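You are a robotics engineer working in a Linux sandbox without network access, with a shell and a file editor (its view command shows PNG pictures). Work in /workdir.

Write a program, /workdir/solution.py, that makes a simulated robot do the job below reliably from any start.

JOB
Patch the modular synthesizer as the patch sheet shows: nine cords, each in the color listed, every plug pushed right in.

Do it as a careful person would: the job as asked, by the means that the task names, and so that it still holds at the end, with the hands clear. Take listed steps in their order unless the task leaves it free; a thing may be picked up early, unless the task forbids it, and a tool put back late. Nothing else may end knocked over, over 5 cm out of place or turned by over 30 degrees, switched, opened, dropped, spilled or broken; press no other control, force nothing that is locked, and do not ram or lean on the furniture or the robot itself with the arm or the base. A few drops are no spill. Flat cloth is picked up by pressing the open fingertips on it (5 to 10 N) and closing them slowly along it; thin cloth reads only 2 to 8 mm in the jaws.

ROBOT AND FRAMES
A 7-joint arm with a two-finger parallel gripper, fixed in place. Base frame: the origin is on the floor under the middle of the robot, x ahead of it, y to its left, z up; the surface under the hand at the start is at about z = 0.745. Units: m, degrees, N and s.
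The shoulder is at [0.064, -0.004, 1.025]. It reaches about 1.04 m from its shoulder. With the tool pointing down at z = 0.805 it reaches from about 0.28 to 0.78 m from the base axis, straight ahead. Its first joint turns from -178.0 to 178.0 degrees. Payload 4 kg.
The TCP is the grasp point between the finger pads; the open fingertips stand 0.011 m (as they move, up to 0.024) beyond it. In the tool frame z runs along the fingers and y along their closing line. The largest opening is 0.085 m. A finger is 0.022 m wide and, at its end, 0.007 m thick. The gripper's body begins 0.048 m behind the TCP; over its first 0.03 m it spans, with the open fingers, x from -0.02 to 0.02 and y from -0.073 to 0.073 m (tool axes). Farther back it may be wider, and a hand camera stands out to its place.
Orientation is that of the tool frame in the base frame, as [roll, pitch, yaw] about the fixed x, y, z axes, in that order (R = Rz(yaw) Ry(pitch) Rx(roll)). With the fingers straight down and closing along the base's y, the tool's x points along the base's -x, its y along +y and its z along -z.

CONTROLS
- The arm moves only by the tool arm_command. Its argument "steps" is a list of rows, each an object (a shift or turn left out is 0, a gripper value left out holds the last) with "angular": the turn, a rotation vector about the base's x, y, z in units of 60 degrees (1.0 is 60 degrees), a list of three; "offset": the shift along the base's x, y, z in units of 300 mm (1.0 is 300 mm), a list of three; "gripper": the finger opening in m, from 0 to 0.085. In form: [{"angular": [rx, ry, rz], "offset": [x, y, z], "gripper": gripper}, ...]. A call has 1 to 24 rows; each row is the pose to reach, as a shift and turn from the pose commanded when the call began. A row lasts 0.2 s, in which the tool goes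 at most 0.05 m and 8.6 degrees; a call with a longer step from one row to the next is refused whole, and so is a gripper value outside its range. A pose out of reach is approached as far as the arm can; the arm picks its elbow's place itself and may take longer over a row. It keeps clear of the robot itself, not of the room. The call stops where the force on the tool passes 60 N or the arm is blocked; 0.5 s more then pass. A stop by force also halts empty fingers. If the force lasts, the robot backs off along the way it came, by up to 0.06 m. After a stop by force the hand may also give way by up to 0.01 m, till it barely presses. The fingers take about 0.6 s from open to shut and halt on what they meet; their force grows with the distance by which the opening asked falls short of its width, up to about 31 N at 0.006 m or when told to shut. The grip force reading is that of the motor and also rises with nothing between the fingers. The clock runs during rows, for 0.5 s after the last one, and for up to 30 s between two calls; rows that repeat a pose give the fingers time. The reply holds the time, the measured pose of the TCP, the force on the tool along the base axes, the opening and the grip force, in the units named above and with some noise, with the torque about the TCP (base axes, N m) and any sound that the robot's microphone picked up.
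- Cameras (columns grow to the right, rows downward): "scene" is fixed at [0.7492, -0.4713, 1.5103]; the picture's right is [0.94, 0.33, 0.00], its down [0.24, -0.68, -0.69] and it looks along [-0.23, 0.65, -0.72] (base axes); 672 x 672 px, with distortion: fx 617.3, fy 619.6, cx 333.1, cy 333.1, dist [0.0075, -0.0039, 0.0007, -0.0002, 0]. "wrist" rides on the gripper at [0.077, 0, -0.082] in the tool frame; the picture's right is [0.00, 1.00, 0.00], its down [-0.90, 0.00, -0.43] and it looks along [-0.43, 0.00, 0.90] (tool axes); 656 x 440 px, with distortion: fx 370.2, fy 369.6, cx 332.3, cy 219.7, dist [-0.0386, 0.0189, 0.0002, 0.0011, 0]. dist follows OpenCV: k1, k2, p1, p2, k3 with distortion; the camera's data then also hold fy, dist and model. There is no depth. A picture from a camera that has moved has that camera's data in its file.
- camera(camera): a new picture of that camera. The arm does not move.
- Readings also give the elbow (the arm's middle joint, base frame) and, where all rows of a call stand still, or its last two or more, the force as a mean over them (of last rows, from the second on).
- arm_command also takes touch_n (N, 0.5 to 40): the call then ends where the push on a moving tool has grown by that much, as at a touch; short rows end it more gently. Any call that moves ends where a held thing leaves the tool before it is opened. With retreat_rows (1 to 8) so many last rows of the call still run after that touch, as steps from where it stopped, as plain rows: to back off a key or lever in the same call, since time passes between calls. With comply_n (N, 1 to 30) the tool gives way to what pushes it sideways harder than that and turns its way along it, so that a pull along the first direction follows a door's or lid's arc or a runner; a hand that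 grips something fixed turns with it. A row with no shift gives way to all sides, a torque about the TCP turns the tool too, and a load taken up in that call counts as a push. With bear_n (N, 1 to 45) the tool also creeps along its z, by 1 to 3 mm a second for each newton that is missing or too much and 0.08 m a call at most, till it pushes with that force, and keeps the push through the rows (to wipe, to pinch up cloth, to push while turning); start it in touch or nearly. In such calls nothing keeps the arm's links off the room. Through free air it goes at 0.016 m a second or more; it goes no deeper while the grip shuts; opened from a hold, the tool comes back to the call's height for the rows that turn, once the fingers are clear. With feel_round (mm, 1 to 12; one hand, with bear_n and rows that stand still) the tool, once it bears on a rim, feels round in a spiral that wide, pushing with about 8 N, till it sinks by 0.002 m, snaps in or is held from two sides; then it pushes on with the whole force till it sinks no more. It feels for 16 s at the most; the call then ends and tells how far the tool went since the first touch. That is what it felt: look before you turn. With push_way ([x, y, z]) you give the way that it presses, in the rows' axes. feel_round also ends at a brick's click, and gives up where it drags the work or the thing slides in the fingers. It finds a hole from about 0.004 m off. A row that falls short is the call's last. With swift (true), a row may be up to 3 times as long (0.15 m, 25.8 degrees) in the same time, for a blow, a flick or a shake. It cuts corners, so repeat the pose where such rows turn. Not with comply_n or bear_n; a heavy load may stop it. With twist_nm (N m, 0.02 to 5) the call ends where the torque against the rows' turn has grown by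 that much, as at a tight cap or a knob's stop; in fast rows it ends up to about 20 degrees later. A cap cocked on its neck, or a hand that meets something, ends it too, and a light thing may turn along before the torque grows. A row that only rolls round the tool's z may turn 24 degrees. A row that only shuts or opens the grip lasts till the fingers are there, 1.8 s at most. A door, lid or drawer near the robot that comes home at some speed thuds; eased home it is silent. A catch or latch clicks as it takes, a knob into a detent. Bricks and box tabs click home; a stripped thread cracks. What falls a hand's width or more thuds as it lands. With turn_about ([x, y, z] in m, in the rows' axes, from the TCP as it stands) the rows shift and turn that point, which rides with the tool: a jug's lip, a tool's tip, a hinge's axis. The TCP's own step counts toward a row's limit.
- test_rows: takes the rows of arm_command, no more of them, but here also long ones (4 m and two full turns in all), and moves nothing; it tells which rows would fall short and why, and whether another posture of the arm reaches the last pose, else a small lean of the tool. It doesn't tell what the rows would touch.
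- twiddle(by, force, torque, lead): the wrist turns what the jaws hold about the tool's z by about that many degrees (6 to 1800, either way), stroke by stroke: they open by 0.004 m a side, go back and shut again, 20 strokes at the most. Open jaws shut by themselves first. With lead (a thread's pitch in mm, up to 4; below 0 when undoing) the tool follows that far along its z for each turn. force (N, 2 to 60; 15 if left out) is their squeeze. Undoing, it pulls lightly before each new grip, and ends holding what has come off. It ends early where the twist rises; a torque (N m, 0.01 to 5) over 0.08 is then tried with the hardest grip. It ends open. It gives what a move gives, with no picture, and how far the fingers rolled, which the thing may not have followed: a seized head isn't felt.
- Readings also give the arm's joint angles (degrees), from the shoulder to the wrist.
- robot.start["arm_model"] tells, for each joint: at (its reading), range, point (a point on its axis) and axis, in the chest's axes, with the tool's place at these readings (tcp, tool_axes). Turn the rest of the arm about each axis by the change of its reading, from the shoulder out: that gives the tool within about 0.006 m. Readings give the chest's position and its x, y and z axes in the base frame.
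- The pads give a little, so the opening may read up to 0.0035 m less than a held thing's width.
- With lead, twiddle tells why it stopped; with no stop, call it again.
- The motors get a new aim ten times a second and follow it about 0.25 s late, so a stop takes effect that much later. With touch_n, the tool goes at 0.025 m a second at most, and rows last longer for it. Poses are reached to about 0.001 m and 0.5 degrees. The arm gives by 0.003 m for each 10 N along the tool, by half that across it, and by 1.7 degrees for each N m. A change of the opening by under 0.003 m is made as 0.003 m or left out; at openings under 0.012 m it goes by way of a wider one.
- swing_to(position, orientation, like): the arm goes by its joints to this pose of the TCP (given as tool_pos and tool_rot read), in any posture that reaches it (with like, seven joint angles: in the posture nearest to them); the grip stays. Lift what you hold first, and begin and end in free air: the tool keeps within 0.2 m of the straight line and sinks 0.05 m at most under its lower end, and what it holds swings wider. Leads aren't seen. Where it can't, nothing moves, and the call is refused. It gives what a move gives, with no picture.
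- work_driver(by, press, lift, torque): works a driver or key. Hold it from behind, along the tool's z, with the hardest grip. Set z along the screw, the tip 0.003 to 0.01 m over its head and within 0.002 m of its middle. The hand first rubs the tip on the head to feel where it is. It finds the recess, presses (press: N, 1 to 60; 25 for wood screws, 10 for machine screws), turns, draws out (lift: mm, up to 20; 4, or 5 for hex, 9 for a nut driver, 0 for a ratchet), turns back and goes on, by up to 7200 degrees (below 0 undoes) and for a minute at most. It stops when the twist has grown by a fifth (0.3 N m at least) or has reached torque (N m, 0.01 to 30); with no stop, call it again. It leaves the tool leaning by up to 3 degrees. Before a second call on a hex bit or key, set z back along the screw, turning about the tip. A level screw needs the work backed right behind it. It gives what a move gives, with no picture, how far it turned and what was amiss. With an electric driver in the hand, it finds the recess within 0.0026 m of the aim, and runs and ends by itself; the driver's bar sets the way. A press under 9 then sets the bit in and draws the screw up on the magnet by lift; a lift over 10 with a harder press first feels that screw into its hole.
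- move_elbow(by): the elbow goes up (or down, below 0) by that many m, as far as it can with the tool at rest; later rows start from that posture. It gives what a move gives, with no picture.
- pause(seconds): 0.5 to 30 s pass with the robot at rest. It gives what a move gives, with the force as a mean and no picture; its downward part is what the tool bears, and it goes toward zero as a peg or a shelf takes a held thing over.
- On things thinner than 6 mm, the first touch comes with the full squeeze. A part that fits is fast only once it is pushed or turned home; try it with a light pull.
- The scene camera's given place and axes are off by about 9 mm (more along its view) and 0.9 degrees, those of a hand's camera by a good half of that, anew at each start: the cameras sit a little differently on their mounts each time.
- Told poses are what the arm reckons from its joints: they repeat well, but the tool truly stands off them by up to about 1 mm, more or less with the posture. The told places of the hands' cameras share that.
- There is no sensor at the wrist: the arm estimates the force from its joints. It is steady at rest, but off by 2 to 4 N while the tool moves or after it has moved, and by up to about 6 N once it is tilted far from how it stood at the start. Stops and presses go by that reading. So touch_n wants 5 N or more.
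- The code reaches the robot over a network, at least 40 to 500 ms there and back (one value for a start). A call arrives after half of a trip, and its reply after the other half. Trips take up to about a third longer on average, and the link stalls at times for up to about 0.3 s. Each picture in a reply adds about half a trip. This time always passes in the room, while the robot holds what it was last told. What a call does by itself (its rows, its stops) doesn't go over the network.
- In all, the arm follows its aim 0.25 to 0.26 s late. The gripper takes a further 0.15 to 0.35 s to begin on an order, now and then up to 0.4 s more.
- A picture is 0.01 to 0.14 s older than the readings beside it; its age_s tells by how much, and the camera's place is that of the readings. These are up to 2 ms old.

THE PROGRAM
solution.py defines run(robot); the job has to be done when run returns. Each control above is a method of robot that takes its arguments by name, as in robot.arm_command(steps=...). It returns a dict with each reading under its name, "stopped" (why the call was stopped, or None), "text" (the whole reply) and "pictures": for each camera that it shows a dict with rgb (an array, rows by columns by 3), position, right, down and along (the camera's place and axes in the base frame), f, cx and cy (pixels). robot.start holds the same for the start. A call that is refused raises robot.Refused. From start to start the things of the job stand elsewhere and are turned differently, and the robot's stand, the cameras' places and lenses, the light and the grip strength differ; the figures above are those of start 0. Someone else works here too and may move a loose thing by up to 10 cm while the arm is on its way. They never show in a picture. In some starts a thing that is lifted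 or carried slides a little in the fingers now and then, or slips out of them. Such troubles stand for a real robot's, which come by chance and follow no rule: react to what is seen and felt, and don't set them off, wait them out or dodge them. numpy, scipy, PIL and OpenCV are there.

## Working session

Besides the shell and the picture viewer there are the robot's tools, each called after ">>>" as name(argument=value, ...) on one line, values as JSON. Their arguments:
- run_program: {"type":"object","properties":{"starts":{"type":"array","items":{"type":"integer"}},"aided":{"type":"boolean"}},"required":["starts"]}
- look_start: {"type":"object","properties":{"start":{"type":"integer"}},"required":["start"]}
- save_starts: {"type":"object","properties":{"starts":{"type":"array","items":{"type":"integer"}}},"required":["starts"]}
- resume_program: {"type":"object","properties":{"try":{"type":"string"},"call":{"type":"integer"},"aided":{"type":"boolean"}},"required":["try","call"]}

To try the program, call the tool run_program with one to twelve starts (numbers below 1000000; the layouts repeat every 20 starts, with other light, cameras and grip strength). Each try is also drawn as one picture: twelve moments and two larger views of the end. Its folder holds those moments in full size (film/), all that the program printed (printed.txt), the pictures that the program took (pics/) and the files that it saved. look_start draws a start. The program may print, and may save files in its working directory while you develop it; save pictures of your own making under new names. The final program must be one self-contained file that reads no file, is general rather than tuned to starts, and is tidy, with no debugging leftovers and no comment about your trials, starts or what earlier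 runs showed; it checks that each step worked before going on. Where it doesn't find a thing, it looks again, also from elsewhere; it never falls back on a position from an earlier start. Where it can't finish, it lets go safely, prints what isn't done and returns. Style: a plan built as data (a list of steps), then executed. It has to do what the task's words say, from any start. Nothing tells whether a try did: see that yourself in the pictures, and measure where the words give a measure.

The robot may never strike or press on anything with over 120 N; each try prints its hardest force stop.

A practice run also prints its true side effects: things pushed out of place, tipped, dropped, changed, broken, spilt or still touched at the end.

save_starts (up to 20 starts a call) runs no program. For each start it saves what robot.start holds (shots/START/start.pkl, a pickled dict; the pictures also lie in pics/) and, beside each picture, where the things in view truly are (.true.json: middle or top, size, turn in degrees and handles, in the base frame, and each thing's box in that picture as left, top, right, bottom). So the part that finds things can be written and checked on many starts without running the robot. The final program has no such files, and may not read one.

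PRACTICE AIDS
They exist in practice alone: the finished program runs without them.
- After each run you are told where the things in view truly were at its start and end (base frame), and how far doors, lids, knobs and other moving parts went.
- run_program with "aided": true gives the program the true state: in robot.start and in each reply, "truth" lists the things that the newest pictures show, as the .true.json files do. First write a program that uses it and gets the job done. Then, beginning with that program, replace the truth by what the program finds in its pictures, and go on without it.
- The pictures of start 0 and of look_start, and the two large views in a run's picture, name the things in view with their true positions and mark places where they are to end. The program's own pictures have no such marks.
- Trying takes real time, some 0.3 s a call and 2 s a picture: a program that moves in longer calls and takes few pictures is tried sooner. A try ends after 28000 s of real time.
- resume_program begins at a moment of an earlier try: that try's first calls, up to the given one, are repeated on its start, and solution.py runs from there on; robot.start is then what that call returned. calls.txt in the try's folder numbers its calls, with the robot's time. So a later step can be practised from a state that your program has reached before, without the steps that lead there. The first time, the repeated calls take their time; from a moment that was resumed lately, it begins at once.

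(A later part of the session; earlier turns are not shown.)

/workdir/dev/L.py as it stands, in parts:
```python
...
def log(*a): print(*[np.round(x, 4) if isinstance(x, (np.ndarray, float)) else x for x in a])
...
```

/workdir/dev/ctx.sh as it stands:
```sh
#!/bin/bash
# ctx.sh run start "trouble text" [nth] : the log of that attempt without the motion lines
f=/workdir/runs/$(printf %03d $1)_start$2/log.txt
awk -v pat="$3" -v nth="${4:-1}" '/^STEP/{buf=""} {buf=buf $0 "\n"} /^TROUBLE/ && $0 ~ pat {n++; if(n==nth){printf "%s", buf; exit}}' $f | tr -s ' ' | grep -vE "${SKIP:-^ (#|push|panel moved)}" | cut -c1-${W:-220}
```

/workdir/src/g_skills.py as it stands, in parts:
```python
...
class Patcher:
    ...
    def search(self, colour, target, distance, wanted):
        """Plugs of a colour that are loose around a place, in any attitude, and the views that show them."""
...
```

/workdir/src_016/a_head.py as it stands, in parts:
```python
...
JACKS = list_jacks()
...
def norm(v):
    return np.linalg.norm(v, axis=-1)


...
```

>>> run_program(starts=[24,20,27,32,22,25])

```text
start 24: the program ran to its end; ended at 1574 s after 1243 calls; force stops 0; side effects: none; picture: runs/017_start24/film.png
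truly, at the start (base frame, m): yellow synth cord middle [0.218, 0.408, 0.747]; yellow synth plug middle [0.304, 0.365, 0.75], turned 151.0 degrees; yellow synth plug middle [0.314, 0.4, 0.75], turned 75.0 degrees; yellow synth cord middle [0.474, 0.361, 0.748]; yellow synth plug middle [0.506, 0.271, 0.75], turned 33.0 degrees; yellow synth plug middle [0.537, 0.289, 0.75], turned 31.0 degrees; yellow synth cord middle [0.839, -0.008, 0.748]; yellow synth plug middle [0.75, 0.028, 0.75], turned 58.0 degrees; yellow synth plug middle [0.769, 0.058, 0.75], turned -129.0 degrees; blue synth cord middle [0.351, 0.317, 0.747]; blue synth plug middle [0.387, 0.231, 0.75], turned -143.0 degrees; blue synth plug middle [0.416, 0.252, 0.75], turned 36.0 degrees; blue synth cord middle [0.644, 0.013, 0.748]; blue synth plug middle [0.562, 0.064, 0.75], turned 49.0 degrees; blue synth plug middle [0.587, 0.091, 0.75], turned 47.0 degrees; blue synth cord middle [0.448, 0.665, 0.748]
truly, at the end (base frame, m): yellow synth cord middle [0.64, 0.359, 0.82]; yellow synth plug middle [0.597, 0.437, 0.806], turned -143.0 degrees; yellow synth plug middle [0.694, 0.324, 0.806], turned -106.0 degrees; yellow synth cord middle [0.6, 0.503, 0.87]; yellow synth plug middle [0.58, 0.457, 0.806], turned -176.0 degrees; yellow synth plug middle [0.554, 0.488, 0.806], turned -157.0 degrees; yellow synth cord middle [0.581, 0.418, 0.822]; yellow synth plug middle [0.525, 0.464, 0.805], turned 38.0 degrees; yellow synth plug middle [0.615, 0.416, 0.805], turned -23.0 degrees; blue synth cord middle [0.665, 0.332, 0.829]; blue synth plug middle [0.632, 0.396, 0.805], turned -137.0 degrees; blue synth plug middle [0.738, 0.273, 0.805], turned -77.0 degrees; blue synth cord middle [0.741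, 0.295, 0.859]; blue synth plug middle [0.665, 0.299, 0.805], turned 37.0 degrees; blue synth plug middle [0.773, 0.231, 0.805], turned 37.0 degrees; blue synth cord middle [0.629, 0.434, 0.859]
put a yellow plug into STEPS: CLOCK: the fingers did not get hold
put a yellow plug into CLOCK: BAR: a cord had to be laid clear first
put a yellow plug into WOBBLE: RESET: the free end had to be laid out anew
put a blue plug into STEPS: PITCH: a cord had to be laid clear first
put a red plug into MAIN: IN: the free end had to be laid out anew
all nine cords are patched

start 20: the program ran to its end; ended at 2403 s after 1541 calls; force stops 0; side effects: none; picture: runs/017_start20/film.png
truly, at the start (base frame, m): yellow synth cord middle [0.27, 0.367, 0.747]; yellow synth plug middle [0.295, 0.274, 0.75], turned 25.0 degrees; yellow synth plug middle [0.326, 0.29, 0.75], turned 112.0 degrees; yellow synth cord middle [0.453, 0.229, 0.748]; yellow synth plug middle [0.529, 0.167, 0.75], turned 75.0 degrees; yellow synth plug middle [0.538, 0.202, 0.75], turned -106.0 degrees; yellow synth cord middle [0.819, -0.081, 0.748]; yellow synth plug middle [0.734, -0.036, 0.75], turned 52.0 degrees; yellow synth plug middle [0.756, -0.008, 0.75], turned -132.0 degrees; blue synth cord middle [0.372, 0.238, 0.748]; blue synth plug middle [0.427, 0.162, 0.75], turned -133.0 degrees; blue synth plug middle [0.451, 0.188, 0.75], turned 45.0 degrees; blue synth cord middle [0.771, -0.142, 0.747]; blue synth plug middle [0.692, -0.088, 0.75], turned 132.0 degrees; blue synth plug middle [0.718, -0.063, 0.75], turned 120.0 degrees; blue synth cord middle [0.361, 0.526, 0.748]
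truly, at the end (base frame, m): yellow synth cord middle [0.621, 0.268, 0.82]; yellow synth plug middle [0.686, 0.229, 0.805], turned -132.0 degrees; yellow synth plug middle [0.588, 0.34, 0.805], turned -147.0 degrees; yellow synth cord middle [0.598, 0.4, 0.827]; yellow synth plug middle [0.543, 0.391, 0.805], turned -143.0 degrees; yellow synth plug middle [0.57, 0.361, 0.805], turned -137.0 degrees; yellow synth cord middle [0.587, 0.365, 0.836]; yellow synth plug middle [0.515, 0.366, 0.805], turned 70.0 degrees; yellow synth plug middle [0.606, 0.32, 0.805], turned -10.0 degrees; blue synth cord middle [0.66, 0.232, 0.822]; blue synth plug middle [0.73, 0.178, 0.806], turned -132.0 degrees; blue synth plug middle [0.624, 0.3, 0.805], turned -145.0 degrees; blue synth cord middle [0.74, 0.195, 0.842]; blue synth plug middle [0.657, 0.204, 0.805], turned 47.0 degrees; blue synth plug middle [0.766, 0.137, 0.805], turned -16.0 degrees; blue synth cord middle [0.613, 0.329, 0.888]
put a yellow plug into STEPS: CLOCK: the plug slipped from the fingers
put a yellow plug into STEPS: CLOCK: the free end had to be laid out anew
put a red plug into FILTER: IN: the cord had to be laid anew
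put a red plug into FILTER: IN: the cord had to be laid anew
put a red plug into FILTER: IN: the cord had to be laid anew
put a red plug into FILTER: IN: the free end had to be laid out anew
put a yellow plug into CLOCK: BAR: a cord had to be laid clear first
all nine cords are patched

start 27: the program ran to its end; ended at 2653 s after 1949 calls; force stops 0; side effects: none; picture: runs/017_start27/film.png
truly, at the start (base frame, m): yellow synth cord middle [0.163, 0.472, 0.748]; yellow synth plug middle [0.224, 0.398, 0.75], turned 52.0 degrees; yellow synth plug middle [0.247, 0.426, 0.75], turned 51.0 degrees; yellow synth cord middle [0.362, 0.455, 0.748]; yellow synth plug middle [0.404, 0.369, 0.75], turned 39.0 degrees; yellow synth plug middle [0.433, 0.39, 0.75], turned 37.0 degrees; yellow synth cord middle [0.711, 0.008, 0.749]; yellow synth plug middle [0.654, 0.085, 0.75], turned 24.0 degrees; yellow synth plug middle [0.685, 0.1, 0.75], turned 25.0 degrees; blue synth cord middle [0.267, 0.337, 0.748]; blue synth plug middle [0.337, 0.272, 0.75], turned -123.0 degrees; blue synth plug middle [0.357, 0.302, 0.75], turned 58.0 degrees; blue synth cord middle [0.725, -0.038, 0.748]; blue synth plug middle [0.629, -0.035, 0.75], turned 75.0 degrees; blue synth plug middle [0.637, 0.001, 0.751], turned -57.0 degrees; blue synth cord middle [0.313, 0.703, 0.748]
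truly, at the end (base frame, m): yellow synth cord middle [0.529, 0.4, 0.826]; yellow synth plug middle [0.492, 0.466, 0.805], turned -134.0 degrees; yellow synth plug middle [0.584, 0.35, 0.805], turned -114.0 degrees; yellow synth cord middle [0.49, 0.523, 0.888]; yellow synth plug middle [0.45, 0.519, 0.805], turned -115.0 degrees; yellow synth plug middle [0.475, 0.487, 0.805], turned -131.0 degrees; yellow synth cord middle [0.495, 0.476, 0.834]; yellow synth plug middle [0.421, 0.496, 0.806], turned 52.0 degrees; yellow synth plug middle [0.509, 0.445, 0.805], turned -9.0 degrees; blue synth cord middle [0.597, 0.376, 0.866]; blue synth plug middle [0.626, 0.297, 0.805], turned -123.0 degrees; blue synth plug middle [0.526, 0.424, 0.805], turned -148.0 degrees; blue synth cord middle [0.628, 0.315, 0.865]; blue synth plug middle [0.659, 0.254, 0.805], turned -145.0 degrees; blue synth plug middle [0.554, 0.326, 0.805], turned -136.0 degrees; blue synth cord middle [0.519, 0.457, 0.884]
put a red plug into FILTER: IN: the plug slipped from the fingers
put a red plug into FILTER: IN: the fingers did not get hold
put a red plug into FILTER: IN: the fingers did not get hold
put a red plug into FILTER: IN: the fingers did not get hold
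put a red plug into FILTER: IN: the cord had to be laid anew
put a red plug into FILTER: IN: the cord had to be laid anew
put a red plug into LEVEL: IN: the panel is not where it was
put a red plug into FILTER: OUT: the fingers did not get hold
put a red plug into FILTER: OUT: the fingers did not get hold
put a red plug into FILTER: OUT: the fingers did not get hold
put a red plug into FILTER: OUT: the cord had to be laid anew
put a red plug into FILTER: OUT: the cord had to be laid anew
put a red plug into FILTER: OUT: the cord had to be laid anew
put a red plug into FILTER: OUT: the free end had to be laid out anew
put a red plug into FILTER: OUT: the cord had to be laid anew
put a blue plug into STEPS: PITCH: a cord had to be laid clear first
not done: put a yellow plug into CLOCK: BEAT; put a yellow plug into STEPS: CLOCK; put a red plug into TONE: RAMP; put a red plug into FILTER: IN; put a blue plug into WOBBLE: SINE; put a blue plug into FILTER: SWEEP; put a yellow plug into STEPS: GATE; put a yellow plug into SHAPE: GATE; put a red plug into LEVEL: IN; put a red plug into FILTER: OUT; put a yellow plug into CLOCK: BAR; put a yellow plug into WOBBLE: RESET; put a blue plug into SHAPE: OUT; put a blue plug into LEVEL: GAIN; put a blue plug into STEPS: PITCH; put a blue plug into TONE: PITCH; put a red plug into LEVEL: OUT; put a red plug into MAIN: IN; check the plugs

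start 32: the program ran to its end; ended at 2088 s after 1303 calls; force stops 0; side effects: none; picture: runs/017_start32/film.png
truly, at the start (base frame, m): yellow synth cord middle [0.167, 0.406, 0.748]; yellow synth plug middle [0.25, 0.358, 0.75], turned 73.0 degrees; yellow synth plug middle [0.262, 0.392, 0.75], turned 72.0 degrees; yellow synth cord middle [0.362, 0.335, 0.748]; yellow synth plug middle [0.42, 0.259, 0.75], turned 50.0 degrees; yellow synth plug middle [0.444, 0.286, 0.75], turned 49.0 degrees; yellow synth cord middle [0.903, 0.049, 0.748]; yellow synth plug middle [0.811, 0.078, 0.75], turned 62.0 degrees; yellow synth plug middle [0.828, 0.11, 0.75], turned -124.0 degrees; blue synth cord middle [0.323, 0.261, 0.748]; blue synth plug middle [0.37, 0.177, 0.75], turned -141.0 degrees; blue synth plug middle [0.397, 0.2, 0.75], turned 40.0 degrees; blue synth cord middle [0.745, -0.045, 0.748]; blue synth plug middle [0.65, -0.036, 0.75], turned 76.0 degrees; blue synth plug middle [0.66, -0.002, 0.75], turned 74.0 degrees; blue synth cord middle [0.376, 0.655, 0.748]
truly, at the end (base frame, m): yellow synth cord middle [0.549, 0.339, 0.821]; yellow synth plug middle [0.502, 0.409, 0.805], turned -137.0 degrees; yellow synth plug middle [0.605, 0.301, 0.805], turned -98.0 degrees; yellow synth cord middle [0.484, 0.489, 0.861]; yellow synth plug middle [0.456, 0.457, 0.806], turned -171.0 degrees; yellow synth plug middle [0.484, 0.428, 0.805], turned -10.0 degrees; yellow synth cord middle [0.496, 0.446, 0.862]; yellow synth plug middle [0.428, 0.431, 0.805], turned 58.0 degrees; yellow synth plug middle [0.521, 0.389, 0.806], turned 10.0 degrees; blue synth cord middle [0.586, 0.314, 0.829]; blue synth plug middle [0.54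, 0.37, 0.805], turned -130.0 degrees; blue synth plug middle [0.651, 0.252, 0.805], turned -93.0 degrees; blue synth cord middle [0.655, 0.275, 0.856]; blue synth plug middle [0.578, 0.275, 0.805], turned 41.0 degrees; blue synth plug middle [0.689, 0.213, 0.805], turned 44.0 degrees; blue synth cord middle [0.517, 0.41, 0.865]
put a red plug into FILTER: OUT: the free end had to be laid out anew
put a yellow plug into CLOCK: BAR: a cord had to be laid clear first
put a red plug into LEVEL: OUT: the plug does not stand in the jack
all nine cords are patched

start 22: the program ran to its end; ended at 1918 s after 1242 calls; force stops 0; side effects: none; picture: runs/017_start22/film.png
truly, at the start (base frame, m): yellow synth cord middle [0.14, 0.385, 0.748]; yellow synth plug middle [0.217, 0.328, 0.75], turned 66.0 degrees; yellow synth plug middle [0.233, 0.36, 0.75], turned 65.0 degrees; yellow synth cord middle [0.408, 0.259, 0.748]; yellow synth plug middle [0.468, 0.184, 0.75], turned 51.0 degrees; yellow synth plug middle [0.491, 0.211, 0.75], turned 50.0 degrees; yellow synth cord middle [0.817, -0.095, 0.748]; yellow synth plug middle [0.733, -0.048, 0.75], turned 50.0 degrees; yellow synth plug middle [0.756, -0.02, 0.75], turned -137.0 degrees; blue synth cord middle [0.285, 0.229, 0.748]; blue synth plug middle [0.335, 0.147, 0.75], turned -139.0 degrees; blue synth plug middle [0.362, 0.171, 0.75], turned 42.0 degrees; blue synth cord middle [0.724, -0.182, 0.748]; blue synth plug middle [0.665, -0.107, 0.75], turned 29.0 degrees; blue synth plug middle [0.697, -0.09, 0.75], turned 27.0 degrees; blue synth cord middle [0.319, 0.52, 0.748]
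truly, at the end (base frame, m): yellow synth cord middle [0.564, 0.276, 0.83]; yellow synth plug middle [0.512, 0.339, 0.805], turned -121.0 degrees; yellow synth plug middle [0.629, 0.247, 0.805], turned -83.0 degrees; yellow synth cord middle [0.44, 0.4, 0.86]; yellow synth plug middle [0.459, 0.381, 0.805], turned -128.0 degrees; yellow synth plug middle [0.491, 0.356, 0.805], turned -10.0 degrees; yellow synth cord middle [0.501, 0.375, 0.861]; yellow synth plug middle [0.435, 0.351, 0.805], turned 65.0 degrees; yellow synth plug middle [0.533, 0.323, 0.805], turned 40.0 degrees; blue synth cord middle [0.527, 0.342, 0.866]; blue synth plug middle [0.478, 0.318, 0.806], turned -119.0 degrees; blue synth plug middle [0.575, 0.289, 0.805], turned -60.0 degrees; blue synth cord middle [0.673, 0.217, 0.888]; blue synth plug middle [0.724, 0.172, 0.805], turned 66.0 degrees; blue synth plug middle [0.605, 0.217, 0.805], turned 73.0 degrees; blue synth cord middle [0.596, 0.244, 0.829]
put a yellow plug into CLOCK: BAR: a cord had to be laid clear first
put a yellow plug into CLOCK: BAR: a cord had to be laid clear first
put a yellow plug into CLOCK: BAR: a cord had to be laid clear first
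all nine cords are patched

start 25: the program ran to its end; ended at 1858 s after 1637 calls; force stops 0; side effects: none; picture: runs/017_start25/film.png
truly, at the start (base frame, m): yellow synth cord middle [0.17, 0.442, 0.748]; yellow synth plug middle [0.237, 0.373, 0.75], turned 58.0 degrees; yellow synth plug middle [0.257, 0.402, 0.75], turned -127.0 degrees; yellow synth cord middle [0.36, 0.379, 0.748]; yellow synth plug middle [0.426, 0.31, 0.75], turned 53.0 degrees; yellow synth plug middle [0.445, 0.337, 0.75], turned 54.0 degrees; yellow synth cord middle [0.772, 0.042, 0.748]; yellow synth plug middle [0.712, 0.117, 0.75], turned 29.0 degrees; yellow synth plug middle [0.743, 0.134, 0.75], turned -158.0 degrees; blue synth cord middle [0.306, 0.366, 0.749]; blue synth plug middle [0.327, 0.27, 0.75], turned -160.0 degrees; blue synth plug middle [0.357, 0.287, 0.75], turned -157.0 degrees; blue synth cord middle [0.662, -0.046, 0.748]; blue synth plug middle [0.572, -0.012, 0.75], turned 60.0 degrees; blue synth plug middle [0.591, 0.019, 0.75], turned 59.0 degrees; blue synth cord middle [0.27, 0.649, 0.748]
truly, at the end (base frame, m): yellow synth cord middle [0.493, 0.546, 0.869]; yellow synth plug middle [0.478, 0.496, 0.806], turned 172.0 degrees; yellow synth plug middle [0.449, 0.525, 0.806], turned -156.0 degrees; yellow synth cord middle [0.54, 0.411, 0.825]; yellow synth plug middle [0.497, 0.477, 0.805], turned -134.0 degrees; yellow synth plug middle [0.602, 0.372, 0.805], turned -97.0 degrees; yellow synth cord middle [0.5, 0.487, 0.833]; yellow synth plug middle [0.422, 0.498, 0.805], turned 52.0 degrees; yellow synth plug middle [0.516, 0.458, 0.806], turned -18.0 degrees; blue synth cord middle [0.619, 0.4, 0.837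]; blue synth plug middle [0.649, 0.324, 0.805], turned -170.0 degrees; blue synth plug middle [0.535, 0.439, 0.806], turned -134.0 degrees; blue synth cord middle [0.639, 0.344, 0.866]; blue synth plug middle [0.688, 0.286, 0.805], turned 114.0 degrees; blue synth plug middle [0.575, 0.345, 0.805], turned 37.0 degrees; blue synth cord middle [0.605, 0.348, 0.842]
put a yellow plug into WOBBLE: RESET: the free end had to be laid out anew
put a blue plug into LEVEL: GAIN: the free end had to be laid out anew
put a blue plug into TONE: PITCH: the plug slipped from the fingers
put a blue plug into TONE: PITCH: the arm could not carry the plug all the way
put a blue plug into TONE: PITCH: a cord had to be laid clear first
put a red plug into LEVEL: OUT: the plug slipped from the fingers
all nine cords are patched
```

```bash
cd /workdir; ls runs/017_start24 runs/017_start24/film | head -40; ls runs/017_start24/pics | tail -5; grep -c CRASH runs/017*/log.txt; for s in 24 20 27 32 22 25; do tail -n 1 runs/017_start$s/log.txt | cut -c1-40;  grep -c "^RESULT .* snap" runs/017_start$s/log.txt; grep -E "^RESULT.*NO SNAP|^RESULT2" runs/017_start$s/log.txt; done
```

```text
runs/017_start24:
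calls.txt
d
film
film.png
log.txt
pics
printed.txt
solution.py

runs/017_start24/film:
00_0s.png
01_88s.png
02_214s.png
03_423s.png
04_546s.png
05_730s.png
06_971s.png
07_1072s.png
08_1207s.png
09_1327s.png
10_1429s.png
11_1574s.png
986_wrist.png
989_wrist.json
989_wrist.png
996_scene.json
996_scene.png
runs/017_start20/log.txt:0
runs/017_start22/log.txt:0
runs/017_start24/log.txt:0
runs/017_start25/log.txt:0
runs/017_start27/log.txt:0
runs/017_start32/log.txt:0
    #1243 rows4 t=1574.3 w=2511 [0.5896,
17
RESULT STEPS: GATE NO SNAP (0, 0) load 17.8 surface None
RESULT2 STEPS: GATE snap load 16.2 0.0064 0.0064
    #1541 rows4 t=2402.5 w=3464 [0.6188,
21
    #1949 rows4 t=2652.6 w=3993 [0.6251,
19
RESULT TONE: RAMP NO SNAP (0, 0) load 20.2 surface None
RESULT2 TONE: RAMP snap load 13.8 0.0066 0.0066
RESULT STEPS: GATE NO SNAP (0, 0) load 20.3 surface None
RESULT2 STEPS: GATE snap load 16.1 0.0063 0.0063
RESULT LEVEL: IN NO SNAP (0, 0) load 22.1 surface None
RESULT2 LEVEL: IN snap load 15.1 0.0063 0.0063
RESULT LEVEL: OUT NO SNAP (0, 0) load 11.3 surface None
RESULT2 LEVEL: OUT snap load 15.8 0.0073 0.0066
    #1303 rows4 t=2087.5 w=2820 [0.5477,
18
RESULT LEVEL: OUT NO SNAP (0, 0) load 20.7 surface None
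RESULT2 LEVEL: OUT NO SNAP load 0.0 0.0 0.0
RESULT2 LEVEL: OUT NO SNAP load 0.0 0.0 0.0
RESULT2 LEVEL: OUT NO SNAP load 0.0 0.0 0.0
    #1242 rows4 t=1917.9 w=2753 [0.6661,
16
RESULT LEVEL: OUT NO SNAP (0, 0) load 21.2 surface None
RESULT2 LEVEL: OUT snap load 19.4 0.0064 0.0067
RESULT MAIN: IN NO SNAP (0, 0) load 21.5 surface None
RESULT2 MAIN: IN snap load 12.5 0.0067 0.0067
    #1637 rows4 t=1857.9 w=2983 [0.5466,
13
RESULT CLOCK: BEAT NO SNAP (0, 0) load 20.3 surface None
RESULT2 CLOCK: BEAT snap load 14.7 0.006 0.006
RESULT TONE: RAMP NO SNAP (0, 0) load 21.9 surface None
RESULT2 TONE: RAMP snap load 14.9 0.0064 0.0064
RESULT SHAPE: GATE NO SNAP (3.6, 0) load 21.9 surface -0.0053
RESULT2 SHAPE: GATE snap load 22.0 0.0072 0.0072
RESULT LEVEL: IN NO SNAP (0, 0) load 21.1 surface None
RESULT2 LEVEL: IN snap load 13.9 0.006 0.006
RESULT FILTER: OUT NO SNAP (1.8, 0) load 21.0 surface 0.0016
RESULT2 FILTER: OUT snap load 17.0 0.0068 0.0068
```

View /workdir/runs/017_start27/film.png

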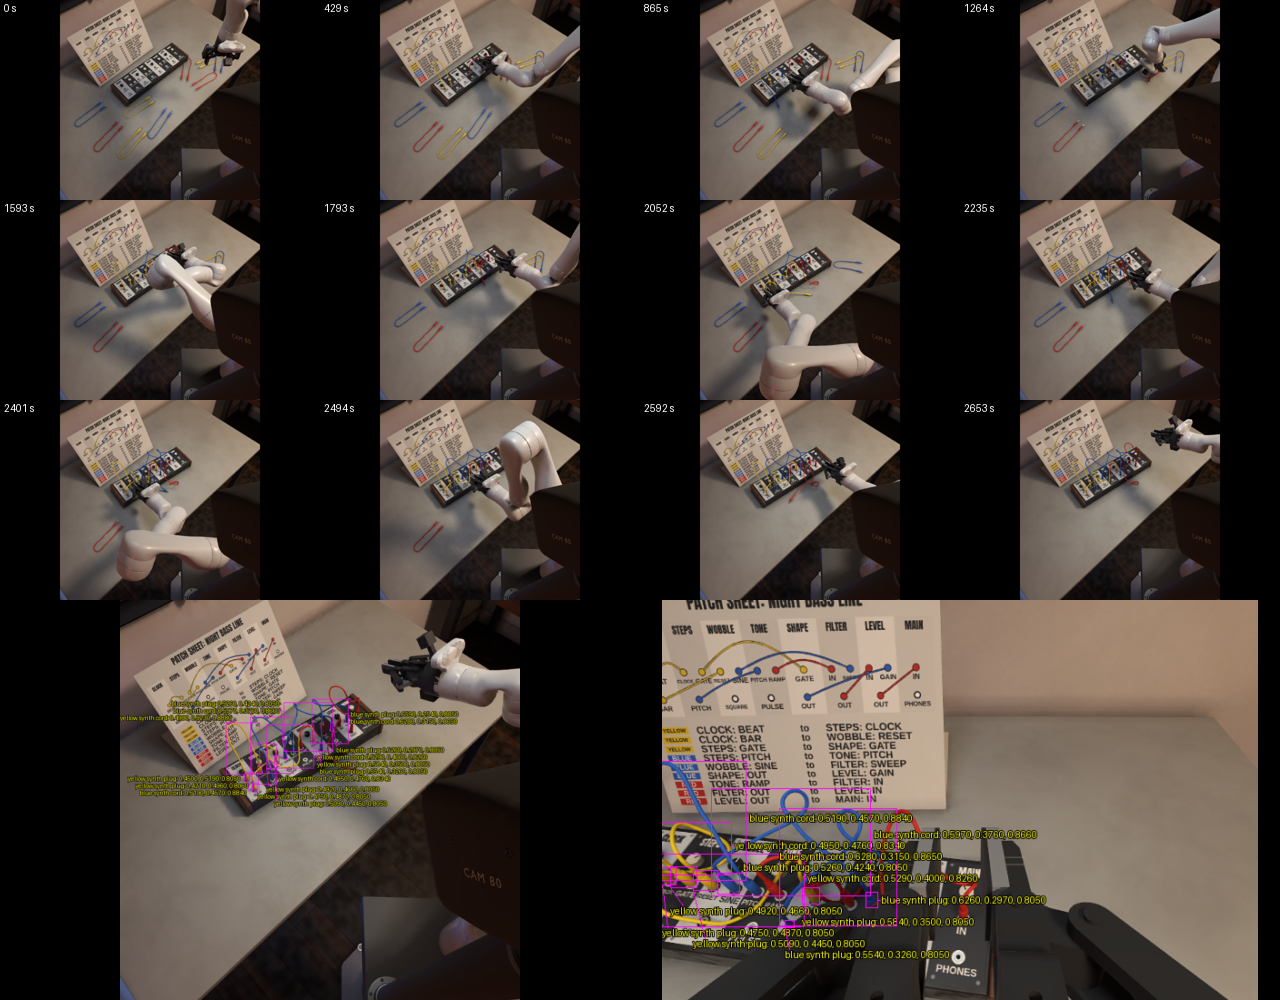

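```bash
cd /workdir; for n in 1 2 3; do W=330 dev/ctx.sh 17 20 "cord had to be laid anew" $n | grep -vE "path|free fit"; done; grep -E "^  (search|sure|landing)" runs/017_start20/log.txt | head -12 | tr -s ' ' | cut -c1-200 | sed -n 1,1p
```

```text
STEP put a red plug into FILTER: IN 0
 search [457, 459, 461] [-54. -84. -37.][ 0.4 -0.4 -0.8]0.51
 sure [[-54.0, -84.0, -37.0]]
 swings 18.0 3
UNPLUG TONE: RAMP 0.0094 0.0197
 landing [ 0.1586 -0.16 -0.0508] 2.7048
RESULT TONE: RAMP snap (0, 0) load 19.8 surface None
TROUBLE the cord had to be laid anew 
STEP put a red plug into FILTER: IN 1
 search [532, 534, 536] [ 183. -103. -45.][ 1. -0.3 0. ]0.24 [ 146. -222. -46.][-0.8 -0.6 -0.1]0.30 [ 125. -193. -45.][-0.8 -0.6 -0. ]0.32
 sure [[183.0, -103.0, -45.0]]
 swings 18.0 3
UNPLUG TONE: RAMP 0.0094 0.0183
 landing [-0.1856 -0.16 -0.0508] 3.6467
RESULT TONE: RAMP snap (0, 0) load 18.5 surface None
TROUBLE the cord had to be laid anew 
STEP put a red plug into FILTER: IN 2
 search [602, 604, 606] [-156. -101. -42.][-0.9 -0.3 0.2]0.28
 sure []
 swings 8.0 2
 swings 8.0 3
 search [608, 612, 617] [-157. -99. -47.][-1. -0.2 -0.1]0.30 [ 147. -221. -45.][-0.8 -0.6 0.1]0.38 [ 126. -192. -44.][-0.8 -0.6 0.1]0.40
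 sure [[-156.0, -101.0, -42.0]]
 swings 18.0 3
UNPLUG TONE: RAMP 0.0094 0.0185
 landing [ 0.1586 -0.16 -0.0508] 5.7048
RESULT TONE: RAMP snap (0, 0) load 13.9 surface None
TROUBLE the cord had to be laid anew 
 landing [-0.3911 -0.12 -0.0508] 2.9206226
```

```bash
cd /workdir; python3 dev/m.py 17 20 3 0.62 457 459 461 532 534 536 602 604 606; cd dev; cat > t44.py <<'EOF'
from L import *
import sys
rows=[]
for d in sorted(glob.glob('/workdir/runs/%03d_start*'%int(sys.argv[1]))):
    text=open(d+'/log.txt').read()
    for m in re.finditer(r'^  landing \[([^\]]*)\]',text,re.M):
        rest=text[m.end():]; r=re.search(r'^RESULT (\w+: \w+)',rest,re.M); t=re.search(r'^  sure \[\[([^\]]*)\]',rest,re.M); nxt=re.search(r'^  landing',rest,re.M)
        if not t or (nxt and nxt.start()<t.start()): continue
        l=np.array(m[1].split(),float)*1e3; f=np.array(t[1].split(','),float); j=JACKS[r[1]]*1e3
        after=rest[t.end():]; k=re.search(r'^(STEP|TROUBLE.*)',after,re.M); tk=re.search(r'^  take \[[^\]]*\] \[([^\]]*)\].* near \S+ (\d+ -?1) .* (\S+)$',after[:k.start()],re.M)
        rows.append((r[1],'%s land(%4d,%4d) got(%4d,%4d,%3d) r=%3d ang %3d>%3d %s %s'%(d[-2:],*(l-j)[:2],*(f-j),norm((f-j)[:2]),np.degrees(np.arctan2(abs(l[0]-j[0]),j[1]-l[1])),np.degrees(np.arctan2(abs(f[0]-j[0]),j[1]-f[1])),'%s c%.0f'%(tk[2],float(tk[3])) if tk else '-',k[1][8:40])))
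for a,b in sorted(rows): print('%-13s'%a,b)
EOF
python3 t44.py 17
```

```text
Traceback (most recent call last):
  File "/workdir/dev/t44.py", line 10, in <module>
    after=rest[t.end():]; k=re.search(r'^(STEP|TROUBLE.*)',after,re.M); tk=re.search(r'^  take \[[^\]]*\] \[([^\]]*)\].* near \S+ (\d+ -?1) .* (\S+)$',after[:k.start()],re.M)
                                                                                                                                                              ^^^^^^^
AttributeError: 'NoneType' object has no attribute 'start'
```

View /workdir/v/a.png

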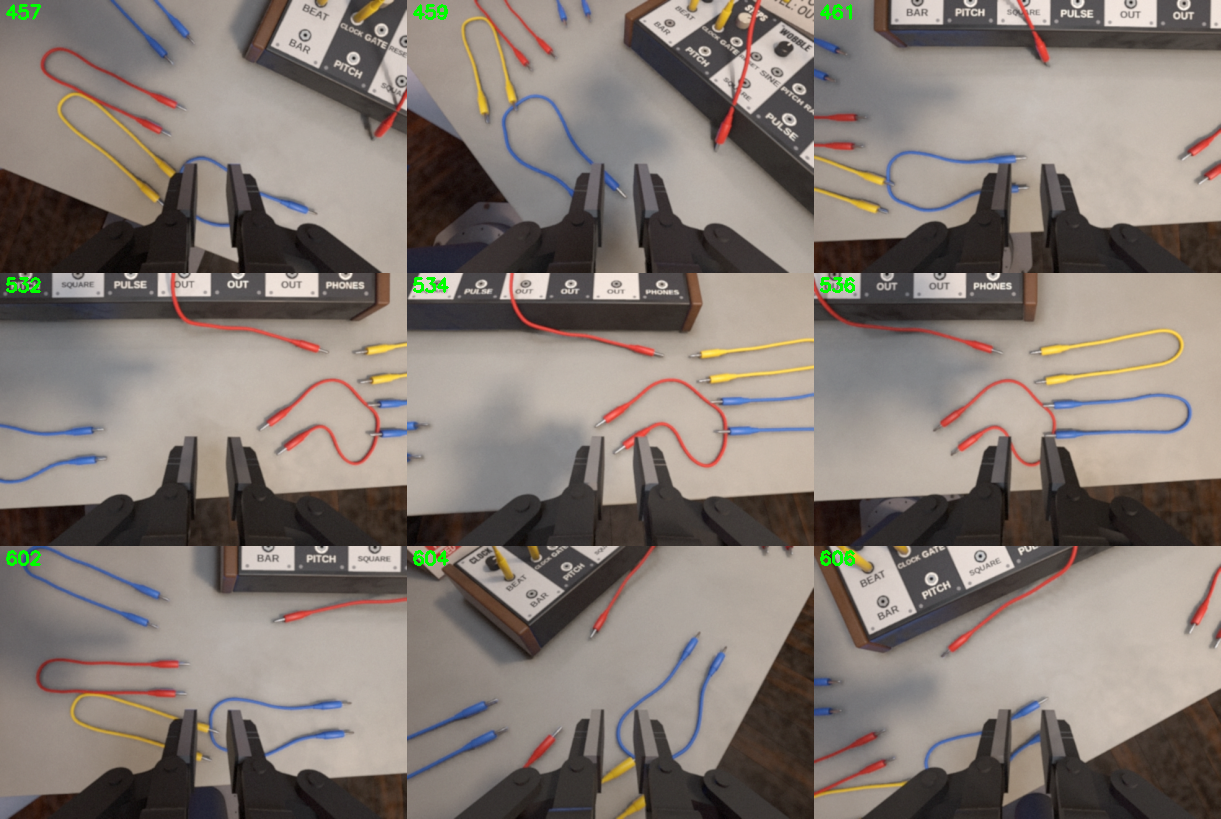

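```bash
cd /workdir/dev; sed -i "s/after=rest\[t.end():\];/after=rest[t.end():]+'\\\\nSTEP';/" t44.py; python3 t44.py 17
```

```text
CLOCK: BAR    20 land( 200,-121) got( 217, -86,-45) r=233 ang  58> 68 76 1 c0 
CLOCK: BAR    22 land(-211,-101) got(-157, -72,-43) r=173 ang  64> 65 68 1 c0 
CLOCK: BAR    24 land( 200,-121) got( 214, -84,-44) r=230 ang  58> 68 120 1 c10 the free end had to be laid out 
CLOCK: BAR    25 land( 200,-121) got( 217, -84,-46) r=233 ang  58> 68 120 1 c10 the free end had to be laid out 
CLOCK: BAR    27 land( 187,-141) got( 204,-111,-44) r=232 ang  52> 61 68 1 c0 
CLOCK: BAR    32 land(-200,-121) got(-146, -84,-43) r=168 ang  58> 59 68 1 c0 
CLOCK: BEAT   20 land(-202,-120) got(  44,  20, 11) r= 48 ang  59>114 135 1 c12 the free end had to be laid out 
CLOCK: BEAT   24 land(-172,-160) got(-129,-102,-40) r=164 ang  47> 51 68 1 c0 the fingers did not get hold 
CLOCK: BEAT   25 land(-151,-180) got(-123,-137,-40) r=184 ang  40> 41 68 1 c0 
CLOCK: BEAT   27 land( 151,-180) got( 120,-104,-40) r=158 ang  40> 49 68 1 c0 
LEVEL: IN     20 land(-172,-160) got(-174,-113,-47) r=207 ang  47> 57 76 1 c3 
LEVEL: IN     22 land(-172,-160) got(-201,-116,-47) r=232 ang  47> 60 68 1 c0 
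LEVEL: IN     24 land(-172,-160) got(-119,-115,-41) r=165 ang  47> 46 68 1 c0 
LEVEL: IN     25 land(-172,-160) got(-121,-109,-40) r=163 ang  47> 48 68 1 c0 
LEVEL: IN     27 land(-172,-160) got( -77, -79,-37) r=110 ang  47> 44 - the cord had to be laid anew 
LEVEL: IN     27 land(-172,-160) got( -90, -82,-20) r=122 ang  47> 47 55 -1 c13 the fingers did not get hold 
LEVEL: IN     27 land(-172,-160) got(-106, -88,-38) r=138 ang  47> 50 70 -1 c10 the free end had to be laid out 
LEVEL: IN     32 land(-172,-160) got(-196,-128,-47) r=234 ang  47> 56 110 1 c9 the free end had to be laid out 
LEVEL: OUT    20 land(-200,-121) got(-246, -95,-48) r=264 ang  58> 68 76 1 c0 
LEVEL: OUT    22 land(-200,-121) got(-135, -77,-42) r=155 ang  58> 60 68 1 c0 
LEVEL: OUT    24 land(-200,-121) got(-212, -90,-47) r=230 ang  58> 66 110 1 c9 the free end had to be laid out 
LEVEL: OUT    25 land( 200,-121) got( 216, -81,-46) r=231 ang  58> 69 68 1 c0 
LEVEL: OUT    27 land(-200,-121) got(-236, -77,-46) r=248 ang  58> 71 68 1 c0 
LEVEL: OUT    32 land(-187,-141) got( -56,-142,-45) r=153 ang  52> 21 68 1 c0 
SHAPE: OUT    20 land( 187,-141) got( 229,-107,-46) r=253 ang  52> 64 68 1 c0 
SHAPE: OUT    22 land( 200,-121) got( 134, -66,-41) r=149 ang  58> 63 68 1 c0 
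SHAPE: OUT    24 land(-200,-121) got(-136, -74,-41) r=155 ang  58> 61 68 1 c0 
SHAPE: OUT    25 land(-200,-121) got(-211, -80,-47) r=225 ang  58> 69 120 1 c11 the free end had to be laid out 
SHAPE: OUT    27 land(-187,-141) got(-121, -85,-43) r=148 ang  52> 54 68 1 c0 
SHAPE: OUT    32 land(-200,-121) got(-133, -74,-40) r=152 ang  58> 60 68 1 c0 
STEPS: GATE   20 land( 172,-160) got( 203,-127,-47) r=239 ang  47> 58 68 1 c0 
STEPS: GATE   22 land(-172,-160) got(-211,-120,-45) r=243 ang  47> 60 68 1 c0 
STEPS: GATE   24 land(-172,-160) got(-215,-125,-48) r=249 ang  47> 59 68 1 c0 
STEPS: GATE   25 land(-151,-180) got(-185,-155,-43) r=241 ang  40> 50 68 1 c0 
STEPS: GATE   27 land(-172,-160) got(-198,-152,-46) r=250 ang  47> 52 68 1 c0 
STEPS: GATE   32 land(-172,-160) got(-212,-129,-45) r=248 ang  47> 58 68 1 c0 
STEPS: PITCH  20 land( 200,-121) got( 147, -84,-43) r=169 ang  58> 59 68 1 c0 
STEPS: PITCH  22 land(-200,-121) got(-211, -93,-41) r=230 ang  58> 66 68 1 c0 
STEPS: PITCH  24 land(-200,-121) got(-158, -92,-39) r=183 ang  58> 59 68 1 c0 
STEPS: PITCH  25 land(-187,-141) got(-210,-117,-45) r=240 ang  52> 60 68 1 c0 the plug slipped from the finger
STEPS: PITCH  27 land( 200,-121) got( 140, -83,-41) r=163 ang  58> 59 68 1 c0 
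STEPS: PITCH  32 land(-200,-121) got(-209, -93,-46) r=229 ang  58> 65 68 1 c0 
TONE: RAMP    20 land( 172,-160) got( 161,-135,-46) r=210 ang  47> 50 90 1 c8 the free end had to be laid out 
TONE: RAMP    20 land( 172,-160) got( 196,-103,-45) r=221 ang  47> 62 - the cord had to be laid anew 
TONE: RAMP    20 land(-172,-160) got( -40, -84,-37) r= 93 ang  47> 25 - the cord had to be laid anew 
TONE: RAMP    20 land(-172,-160) got(-142,-101,-42) r=174 ang  47> 54 - the cord had to be laid anew 
TONE: RAMP    22 land(-172,-160) got(-125,-110,-41) r=166 ang  47> 48 68 1 c0 
TONE: RAMP    24 land(-172,-160) got(-205,-124,-47) r=240 ang  47> 58 68 1 c0 
TONE: RAMP    25 land( 151,-180) got( 157,-167,-46) r=229 ang  40> 43 68 1 c0 
TONE: RAMP    27 land( 172,-160) got(  58, -90,-44) r=107 ang  47> 33 76 1 c3 
TONE: RAMP    27 land( 172,-160) got( 196,-134,-44) r=237 ang  47> 55 68 1 c0 the plug slipped from the finger
TONE: RAMP    27 land(-172,-160) got( -77, -77,-36) r=109 ang  47> 45 - the cord had to be laid anew 
TONE: RAMP    32 land(-172,-160) got(-203,-125,-46) r=238 ang  47> 58 68 1 c0 
WOBBLE: SINE  20 land(-172,-160) got(-121,-103,-39) r=159 ang  47> 49 68 1 c0 
WOBBLE: SINE  22 land(-172,-160) got(-212,-126,-48) r=247 ang  47> 59 68 1 c0 
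WOBBLE: SINE  24 land(-172,-160) got(-204,-147,-47) r=251 ang  47> 54 68 1 c0 
WOBBLE: SINE  25 land( 172,-160) got( 199,-135,-44) r=240 ang  47> 55 76 1 c2 
WOBBLE: SINE  27 land(-172,-160) got(-125,-113,-40) r=168 ang  47> 48 68 1 c0 
WOBBLE: SINE  32 land(-151,-180) got(-192,-154,-47) r=246 ang  40> 51 68 1 c0 
```

```bash
cd /workdir; W=200 dev/ctx.sh 17 27 "slipped" 1 | grep -v path; for n in 1 2 4 5; do W=200 dev/ctx.sh 17 27 "did not get hold" $n | grep -vE "path|swings"; done;  W=200 dev/ctx.sh 17 24 "did not get hold" 1 | grep -vE "path|swings"; grep -B5 "TROUBLE the fingers" runs/017_start2[47]/log.txt | grep -E "rows|look" | tr -s ' ' | cut -c16-130 | head -30
```

```text
STEP put a red plug into FILTER: IN 0
 search [385, 387, 389] [ 129. -167. -46.][-0.8 -0.6 -0. ]0.21 [ 108. -138. -44.][-0.8 -0.6 0.1]0.24 [ 183. -134. -44.][ 0.7 -0.6 -0.5]0.36
 sure [[183.0, -134.0, -44.0]]
 free fit [391, 393] gaps [-0.2 3. 14.5] tilt -28.5 misfit 0.36 spread 47
 free fit [391, 393, 395] gaps [-0.2 3. 14.3] tilt -28.1 misfit 0.35 spread 47
 take [ 183. -134. -43.] [ 0.68 -0.57 -0.47] misfit 0.35 near 0.28 68 1 [ 0.04 -0.47 0.88] 0.0
 held [-0.0129 -0.0005 0.027 ] [-0.9279 -0.004 0.3728] 0.0088 42.7
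TROUBLE the plug slipped from the fingers 
STEP put a red plug into FILTER: IN 1
 search [460, 462, 464] [127. 20. 4.][-0.1 1. -0.2]0.25
 sure [[127.0, 20.0, 4.0]]
 free fit [466, 468] gaps [1.3 0.7 5. ] tilt -10.2 misfit 0.20 spread 28
 free fit [466, 468, 470] gaps [0.8 0.4 4.8] tilt -10.8 misfit 0.22 spread 38
 take [126. 20. 5.] [-0.15 0.97 -0.2 ] misfit 0.22 near 0.22 60 1 [-0.15 0.37 0.92] 1.563
TROUBLE the fingers did not get hold 
STEP put a red plug into FILTER: IN 2
 search [483, 485, 487] [ 107. -138. -46.][-0.8 -0.6 -0.1]0.19 [125. 20. 4.][-0.1 1. -0.2]0.31
 sure [[125.0, 20.0, 4.0]]
 free fit [489, 491] gaps [0.4 0.2 5.1] tilt -11.8 misfit 0.19 spread 28
 free fit [489, 491, 493] gaps [-0.3 -0.3 4.9] tilt -12.5 misfit 0.23 spread 40
 take [125. 20. 4.] [-0.13 0.97 -0.21] misfit 0.24 near 0.30 60 1 [-0.15 0.36 0.92] 1.5144
TROUBLE the fingers did not get hold 
STEP put a red plug into FILTER: OUT 0
 search [1057, 1059, 1061] [ 31. -82. -20.][-0.1 -0.5 -0.9]0.42
 sure [[31.0, -82.0, -20.0]]
 free fit [1064, 1066] gaps [18.8 26.9 47.7] tilt -59.9 misfit 0.31 spread 45
 free fit [1064, 1066, 1068] gaps [17.4 25.7 46.9] tilt -62.0 misfit 0.37 spread 46
 take [ 31. -82. -21.] [-0.13 -0.45 -0.88] misfit 0.37 near 0.46 55 -1 [-0.74 -0.46 0.5 ] 12.9229
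TROUBLE the fingers did not get hold 
STEP put a red plug into FILTER: OUT 1
 search [1080, 1082, 1084] [ 31. -82. -19.][-0.2 -0.5 -0.9]0.42
 sure [[31.0, -82.0, -19.0]]
 free fit [1086, 1088] gaps [20.9 28.9 49.7] tilt -59.9 misfit 0.44 spread 93
 free fit [1086, 1088, 1090] gaps [19.6 27.7 48.6] tilt -60.5 misfit 0.38 spread 94
 take [ 31. -82. -19.] [-0.15 -0.47 -0.87] misfit 0.38 near 0.31 60 1 [-0.73 -0.47 0.5 ] 2.6367
TROUBLE the fingers did not get hold 
STEP put a yellow plug into STEPS: CLOCK 0
 search [70, 72, 77] [-318. -102. -40.][-0.3 -0.8 -0.5]0.41
 sure []
 search [79, 81, 83] [-254. -267. -48.][ 0.2 -0. -1. ]0.25 [-270. -235. -44.][0.8 0.5 0.1]0.26 [-318. -100. -41.][-0.3 -0.8 -0.5]0.54
 sure [[-318.0, -102.0, -40.0]]
 free fit [85, 87] gaps [ 2.7 6.1 18. ] tilt -29.5 misfit 0.34 spread 48
 free fit [85, 87, 89] gaps [ 2.8 6.1 17.9] tilt -29.3 misfit 0.32 spread 48
 free fit [85, 87, 89, 91] gaps [ 2.5 5.9 17.8] tilt -29.7 misfit 0.31 spread 48
 take [-317. -102. -42.] [-0.27 -0.79 -0.55] misfit 0.39 near 0.25 68 1 [-0.51 -0.2 0.84] 0.0
TROUBLE the fingers did not get hold 
4/log.txt- #92 rows4 t=132.2 w=143 [0.4006, 0.5225, 0.7824] [-0.1 -0.1 -0.2] F [-0.3, 0.6, 0.7] 0.016 [ 51 54 -17 7
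4/log.txt- #93 rows1 t=133.4 w=146 [0.4006, 0.5225, 0.7827] [-0.1 -0.1 0.1] F [-0.2, 0.7, 1.0] 0.0 [ 51 54 -17 76 3
4/log.txt- #94 look [ 0.3 -0.2 0. ] [-0.1 0.1 -0.1]
4/log.txt- #95 rows1 t=134.7 w=148 [0.4005, 0.5225, 0.7826] [ 0.2 -0.2 -0.1] F [-0.3, 0.7, 0.7] 0.016 [ 51 54 -17 7
4/log.txt- #96 rows1 t=135.4 w=149 [0.3823, 0.5161, 0.8124] [-0.3 0.2 0.3] F [0.2, 0.4, 0.6] 0.016 [ 51 50 -19 79 3
7/log.txt- #471 rows4 t=456.9 w=672 [0.6726, 0.2889, 0.8256] [ 0.5 0.2 -0.1] F [0.7, -1.5, -0.8] 0.0161 [ 42 48 22 
7/log.txt- #472 rows1 t=458.7 w=676 [0.6731, 0.2894, 0.8299] [1. 0.7 4.2] F [0.7, -0.8, -0.9] 0.0 [ 42 48 23 84 -20
7/log.txt- #473 look [-0.1 -0.1 -0.6] [ 0. -0.1 -0. ]
7/log.txt- #474 rows1 t=460.2 w=679 [0.6732, 0.2895, 0.8296] [ 0. -0. -0.9] F [0.8, -0.8, -1.1] 0.0161 [ 42 48 23 8
7/log.txt- #475 rows1 t=461.1 w=681 [0.6681, 0.3025, 0.8609] [ 0.2 0.1 -1.7] F [1.3, 0.7, -2.9] 0.0161 [ 44 46 25 8
7/log.txt- #494 rows4 t=493.1 w=706 [0.6714, 0.2908, 0.8256] [-0.5 0.3 -0.1] F [1.1, 0.3, 0.4] 0.0161 [ 43 49 24 84
7/log.txt- #495 rows1 t=494.4 w=709 [0.6715, 0.2912, 0.8285] [-0.4 0.7 2.8] F [0.3, -1.1, 2.7] 0.0 [ 43 49 24 84 -2
7/log.txt- #496 look [-0.5 0.5 2.6] [ 0. -0.4 0.1]
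7/log.txt- #497 rows1 t=495.9 w=712 [0.6715, 0.2909, 0.8251] [-0.5 0.2 -0.8] F [2.0, -0.6, -0.5] 0.0161 [ 43 49 24 
7/log.txt- #498 rows1 t=496.9 w=714 [0.6666, 0.3036, 0.8577] [-0.2 0.1 -0.4] F [-0.2, -0.3, -0.5] 0.0161 [ 46 47 26
7/log.txt- #517 rows4 t=528.7 w=739 [0.6716, 0.2914, 0.825] [-0.7 0.1 -0.6] F [1.0, 0.4, -0.2] 0.0161 [ 45 50 27 82
7/log.txt- #518 rows1 t=530.0 w=741 [0.6722, 0.2922, 0.8283] [-0.1 0.9 2.7] F [0.2, -1.2, 2.5] 0.0 [ 45 50 27 82 -1
7/log.txt- #519 look [-0.3 1.1 2.4] [-0.3 -0.3 -0.1]
7/log.txt- #520 rows1 t=531.5 w=744 [0.6723, 0.2909, 0.8249] [-0.2 -0.2 -1. ] F [2.1, 0.1, -1.0] 0.0161 [ 45 50 27 
7/log.txt- #521 rows1 t=532.4 w=746 [0.6674, 0.3053, 0.8573] [-1. 0.2 -0.4] F [2.1, -0.3, -2.4] 0.0161 [ 48 48 29 8
7/log.txt- #1069 rows4 t=1350.0 w=1930 [0.5313, 0.29, 0.8077] [-3.2 -1.5 -0.4] F [-4.4, -5.4, 2.3] 0.0161 [ 20 39 -
7/log.txt- #1070 look [-3.2 -1.5 -0.2] [-0.4 0.1 0.2]
7/log.txt- #1071 rows1 t=1351.1 w=1932 [0.5313, 0.29, 0.8077] [-3.2 -1.5 -0.2] F [-4.4, -5.4, 2.4] 0.0161 [ 20 39 -
7/log.txt- #1072 rows1 t=1352.0 w=1932 [0.5091, 0.2755, 0.8257] [0.4 0. 0.4] F [0.7, -0.3, 0.0] 0.0161 [ 22 34 -12 
7/log.txt- #1091 rows5 t=1380.6 w=1953 [0.531, 0.2898, 0.8102] [-3.1 -1.6 2. ] F [-8.7, -6.2, 6.9] 0.0161 [ 26 38 -
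7/log.txt- #1092 look [-3.3 -1.9 1.6] [0.1 0.2 0.3]
7/log.txt- #1093 rows1 t=1381.8 w=1955 [0.531, 0.2898, 0.8101] [-3.3 -1.9 1.5] F [-8.7, -6.2, 7.0] 0.0161 [ 26 38 -
7/log.txt- #1094 rows1 t=1382.6 w=1956 [0.5085, 0.2748, 0.8245] [-0.2 -0.6 -1.6] F [1.3, -1.4, -2.3] 0.0161 [ 26 34
7/log.txt- #1118 rows4 t=1428.7 w=1987 [0.5301, 0.2905, 0.8085] [-2.1 -0.9 2.7] F [-7.0, -5.9, 6.3] 0.0161 [ 29 40 
7/log.txt- #1119 look [-2. -0.7 2.4] [ 0.2 -0.2 0.1]
```

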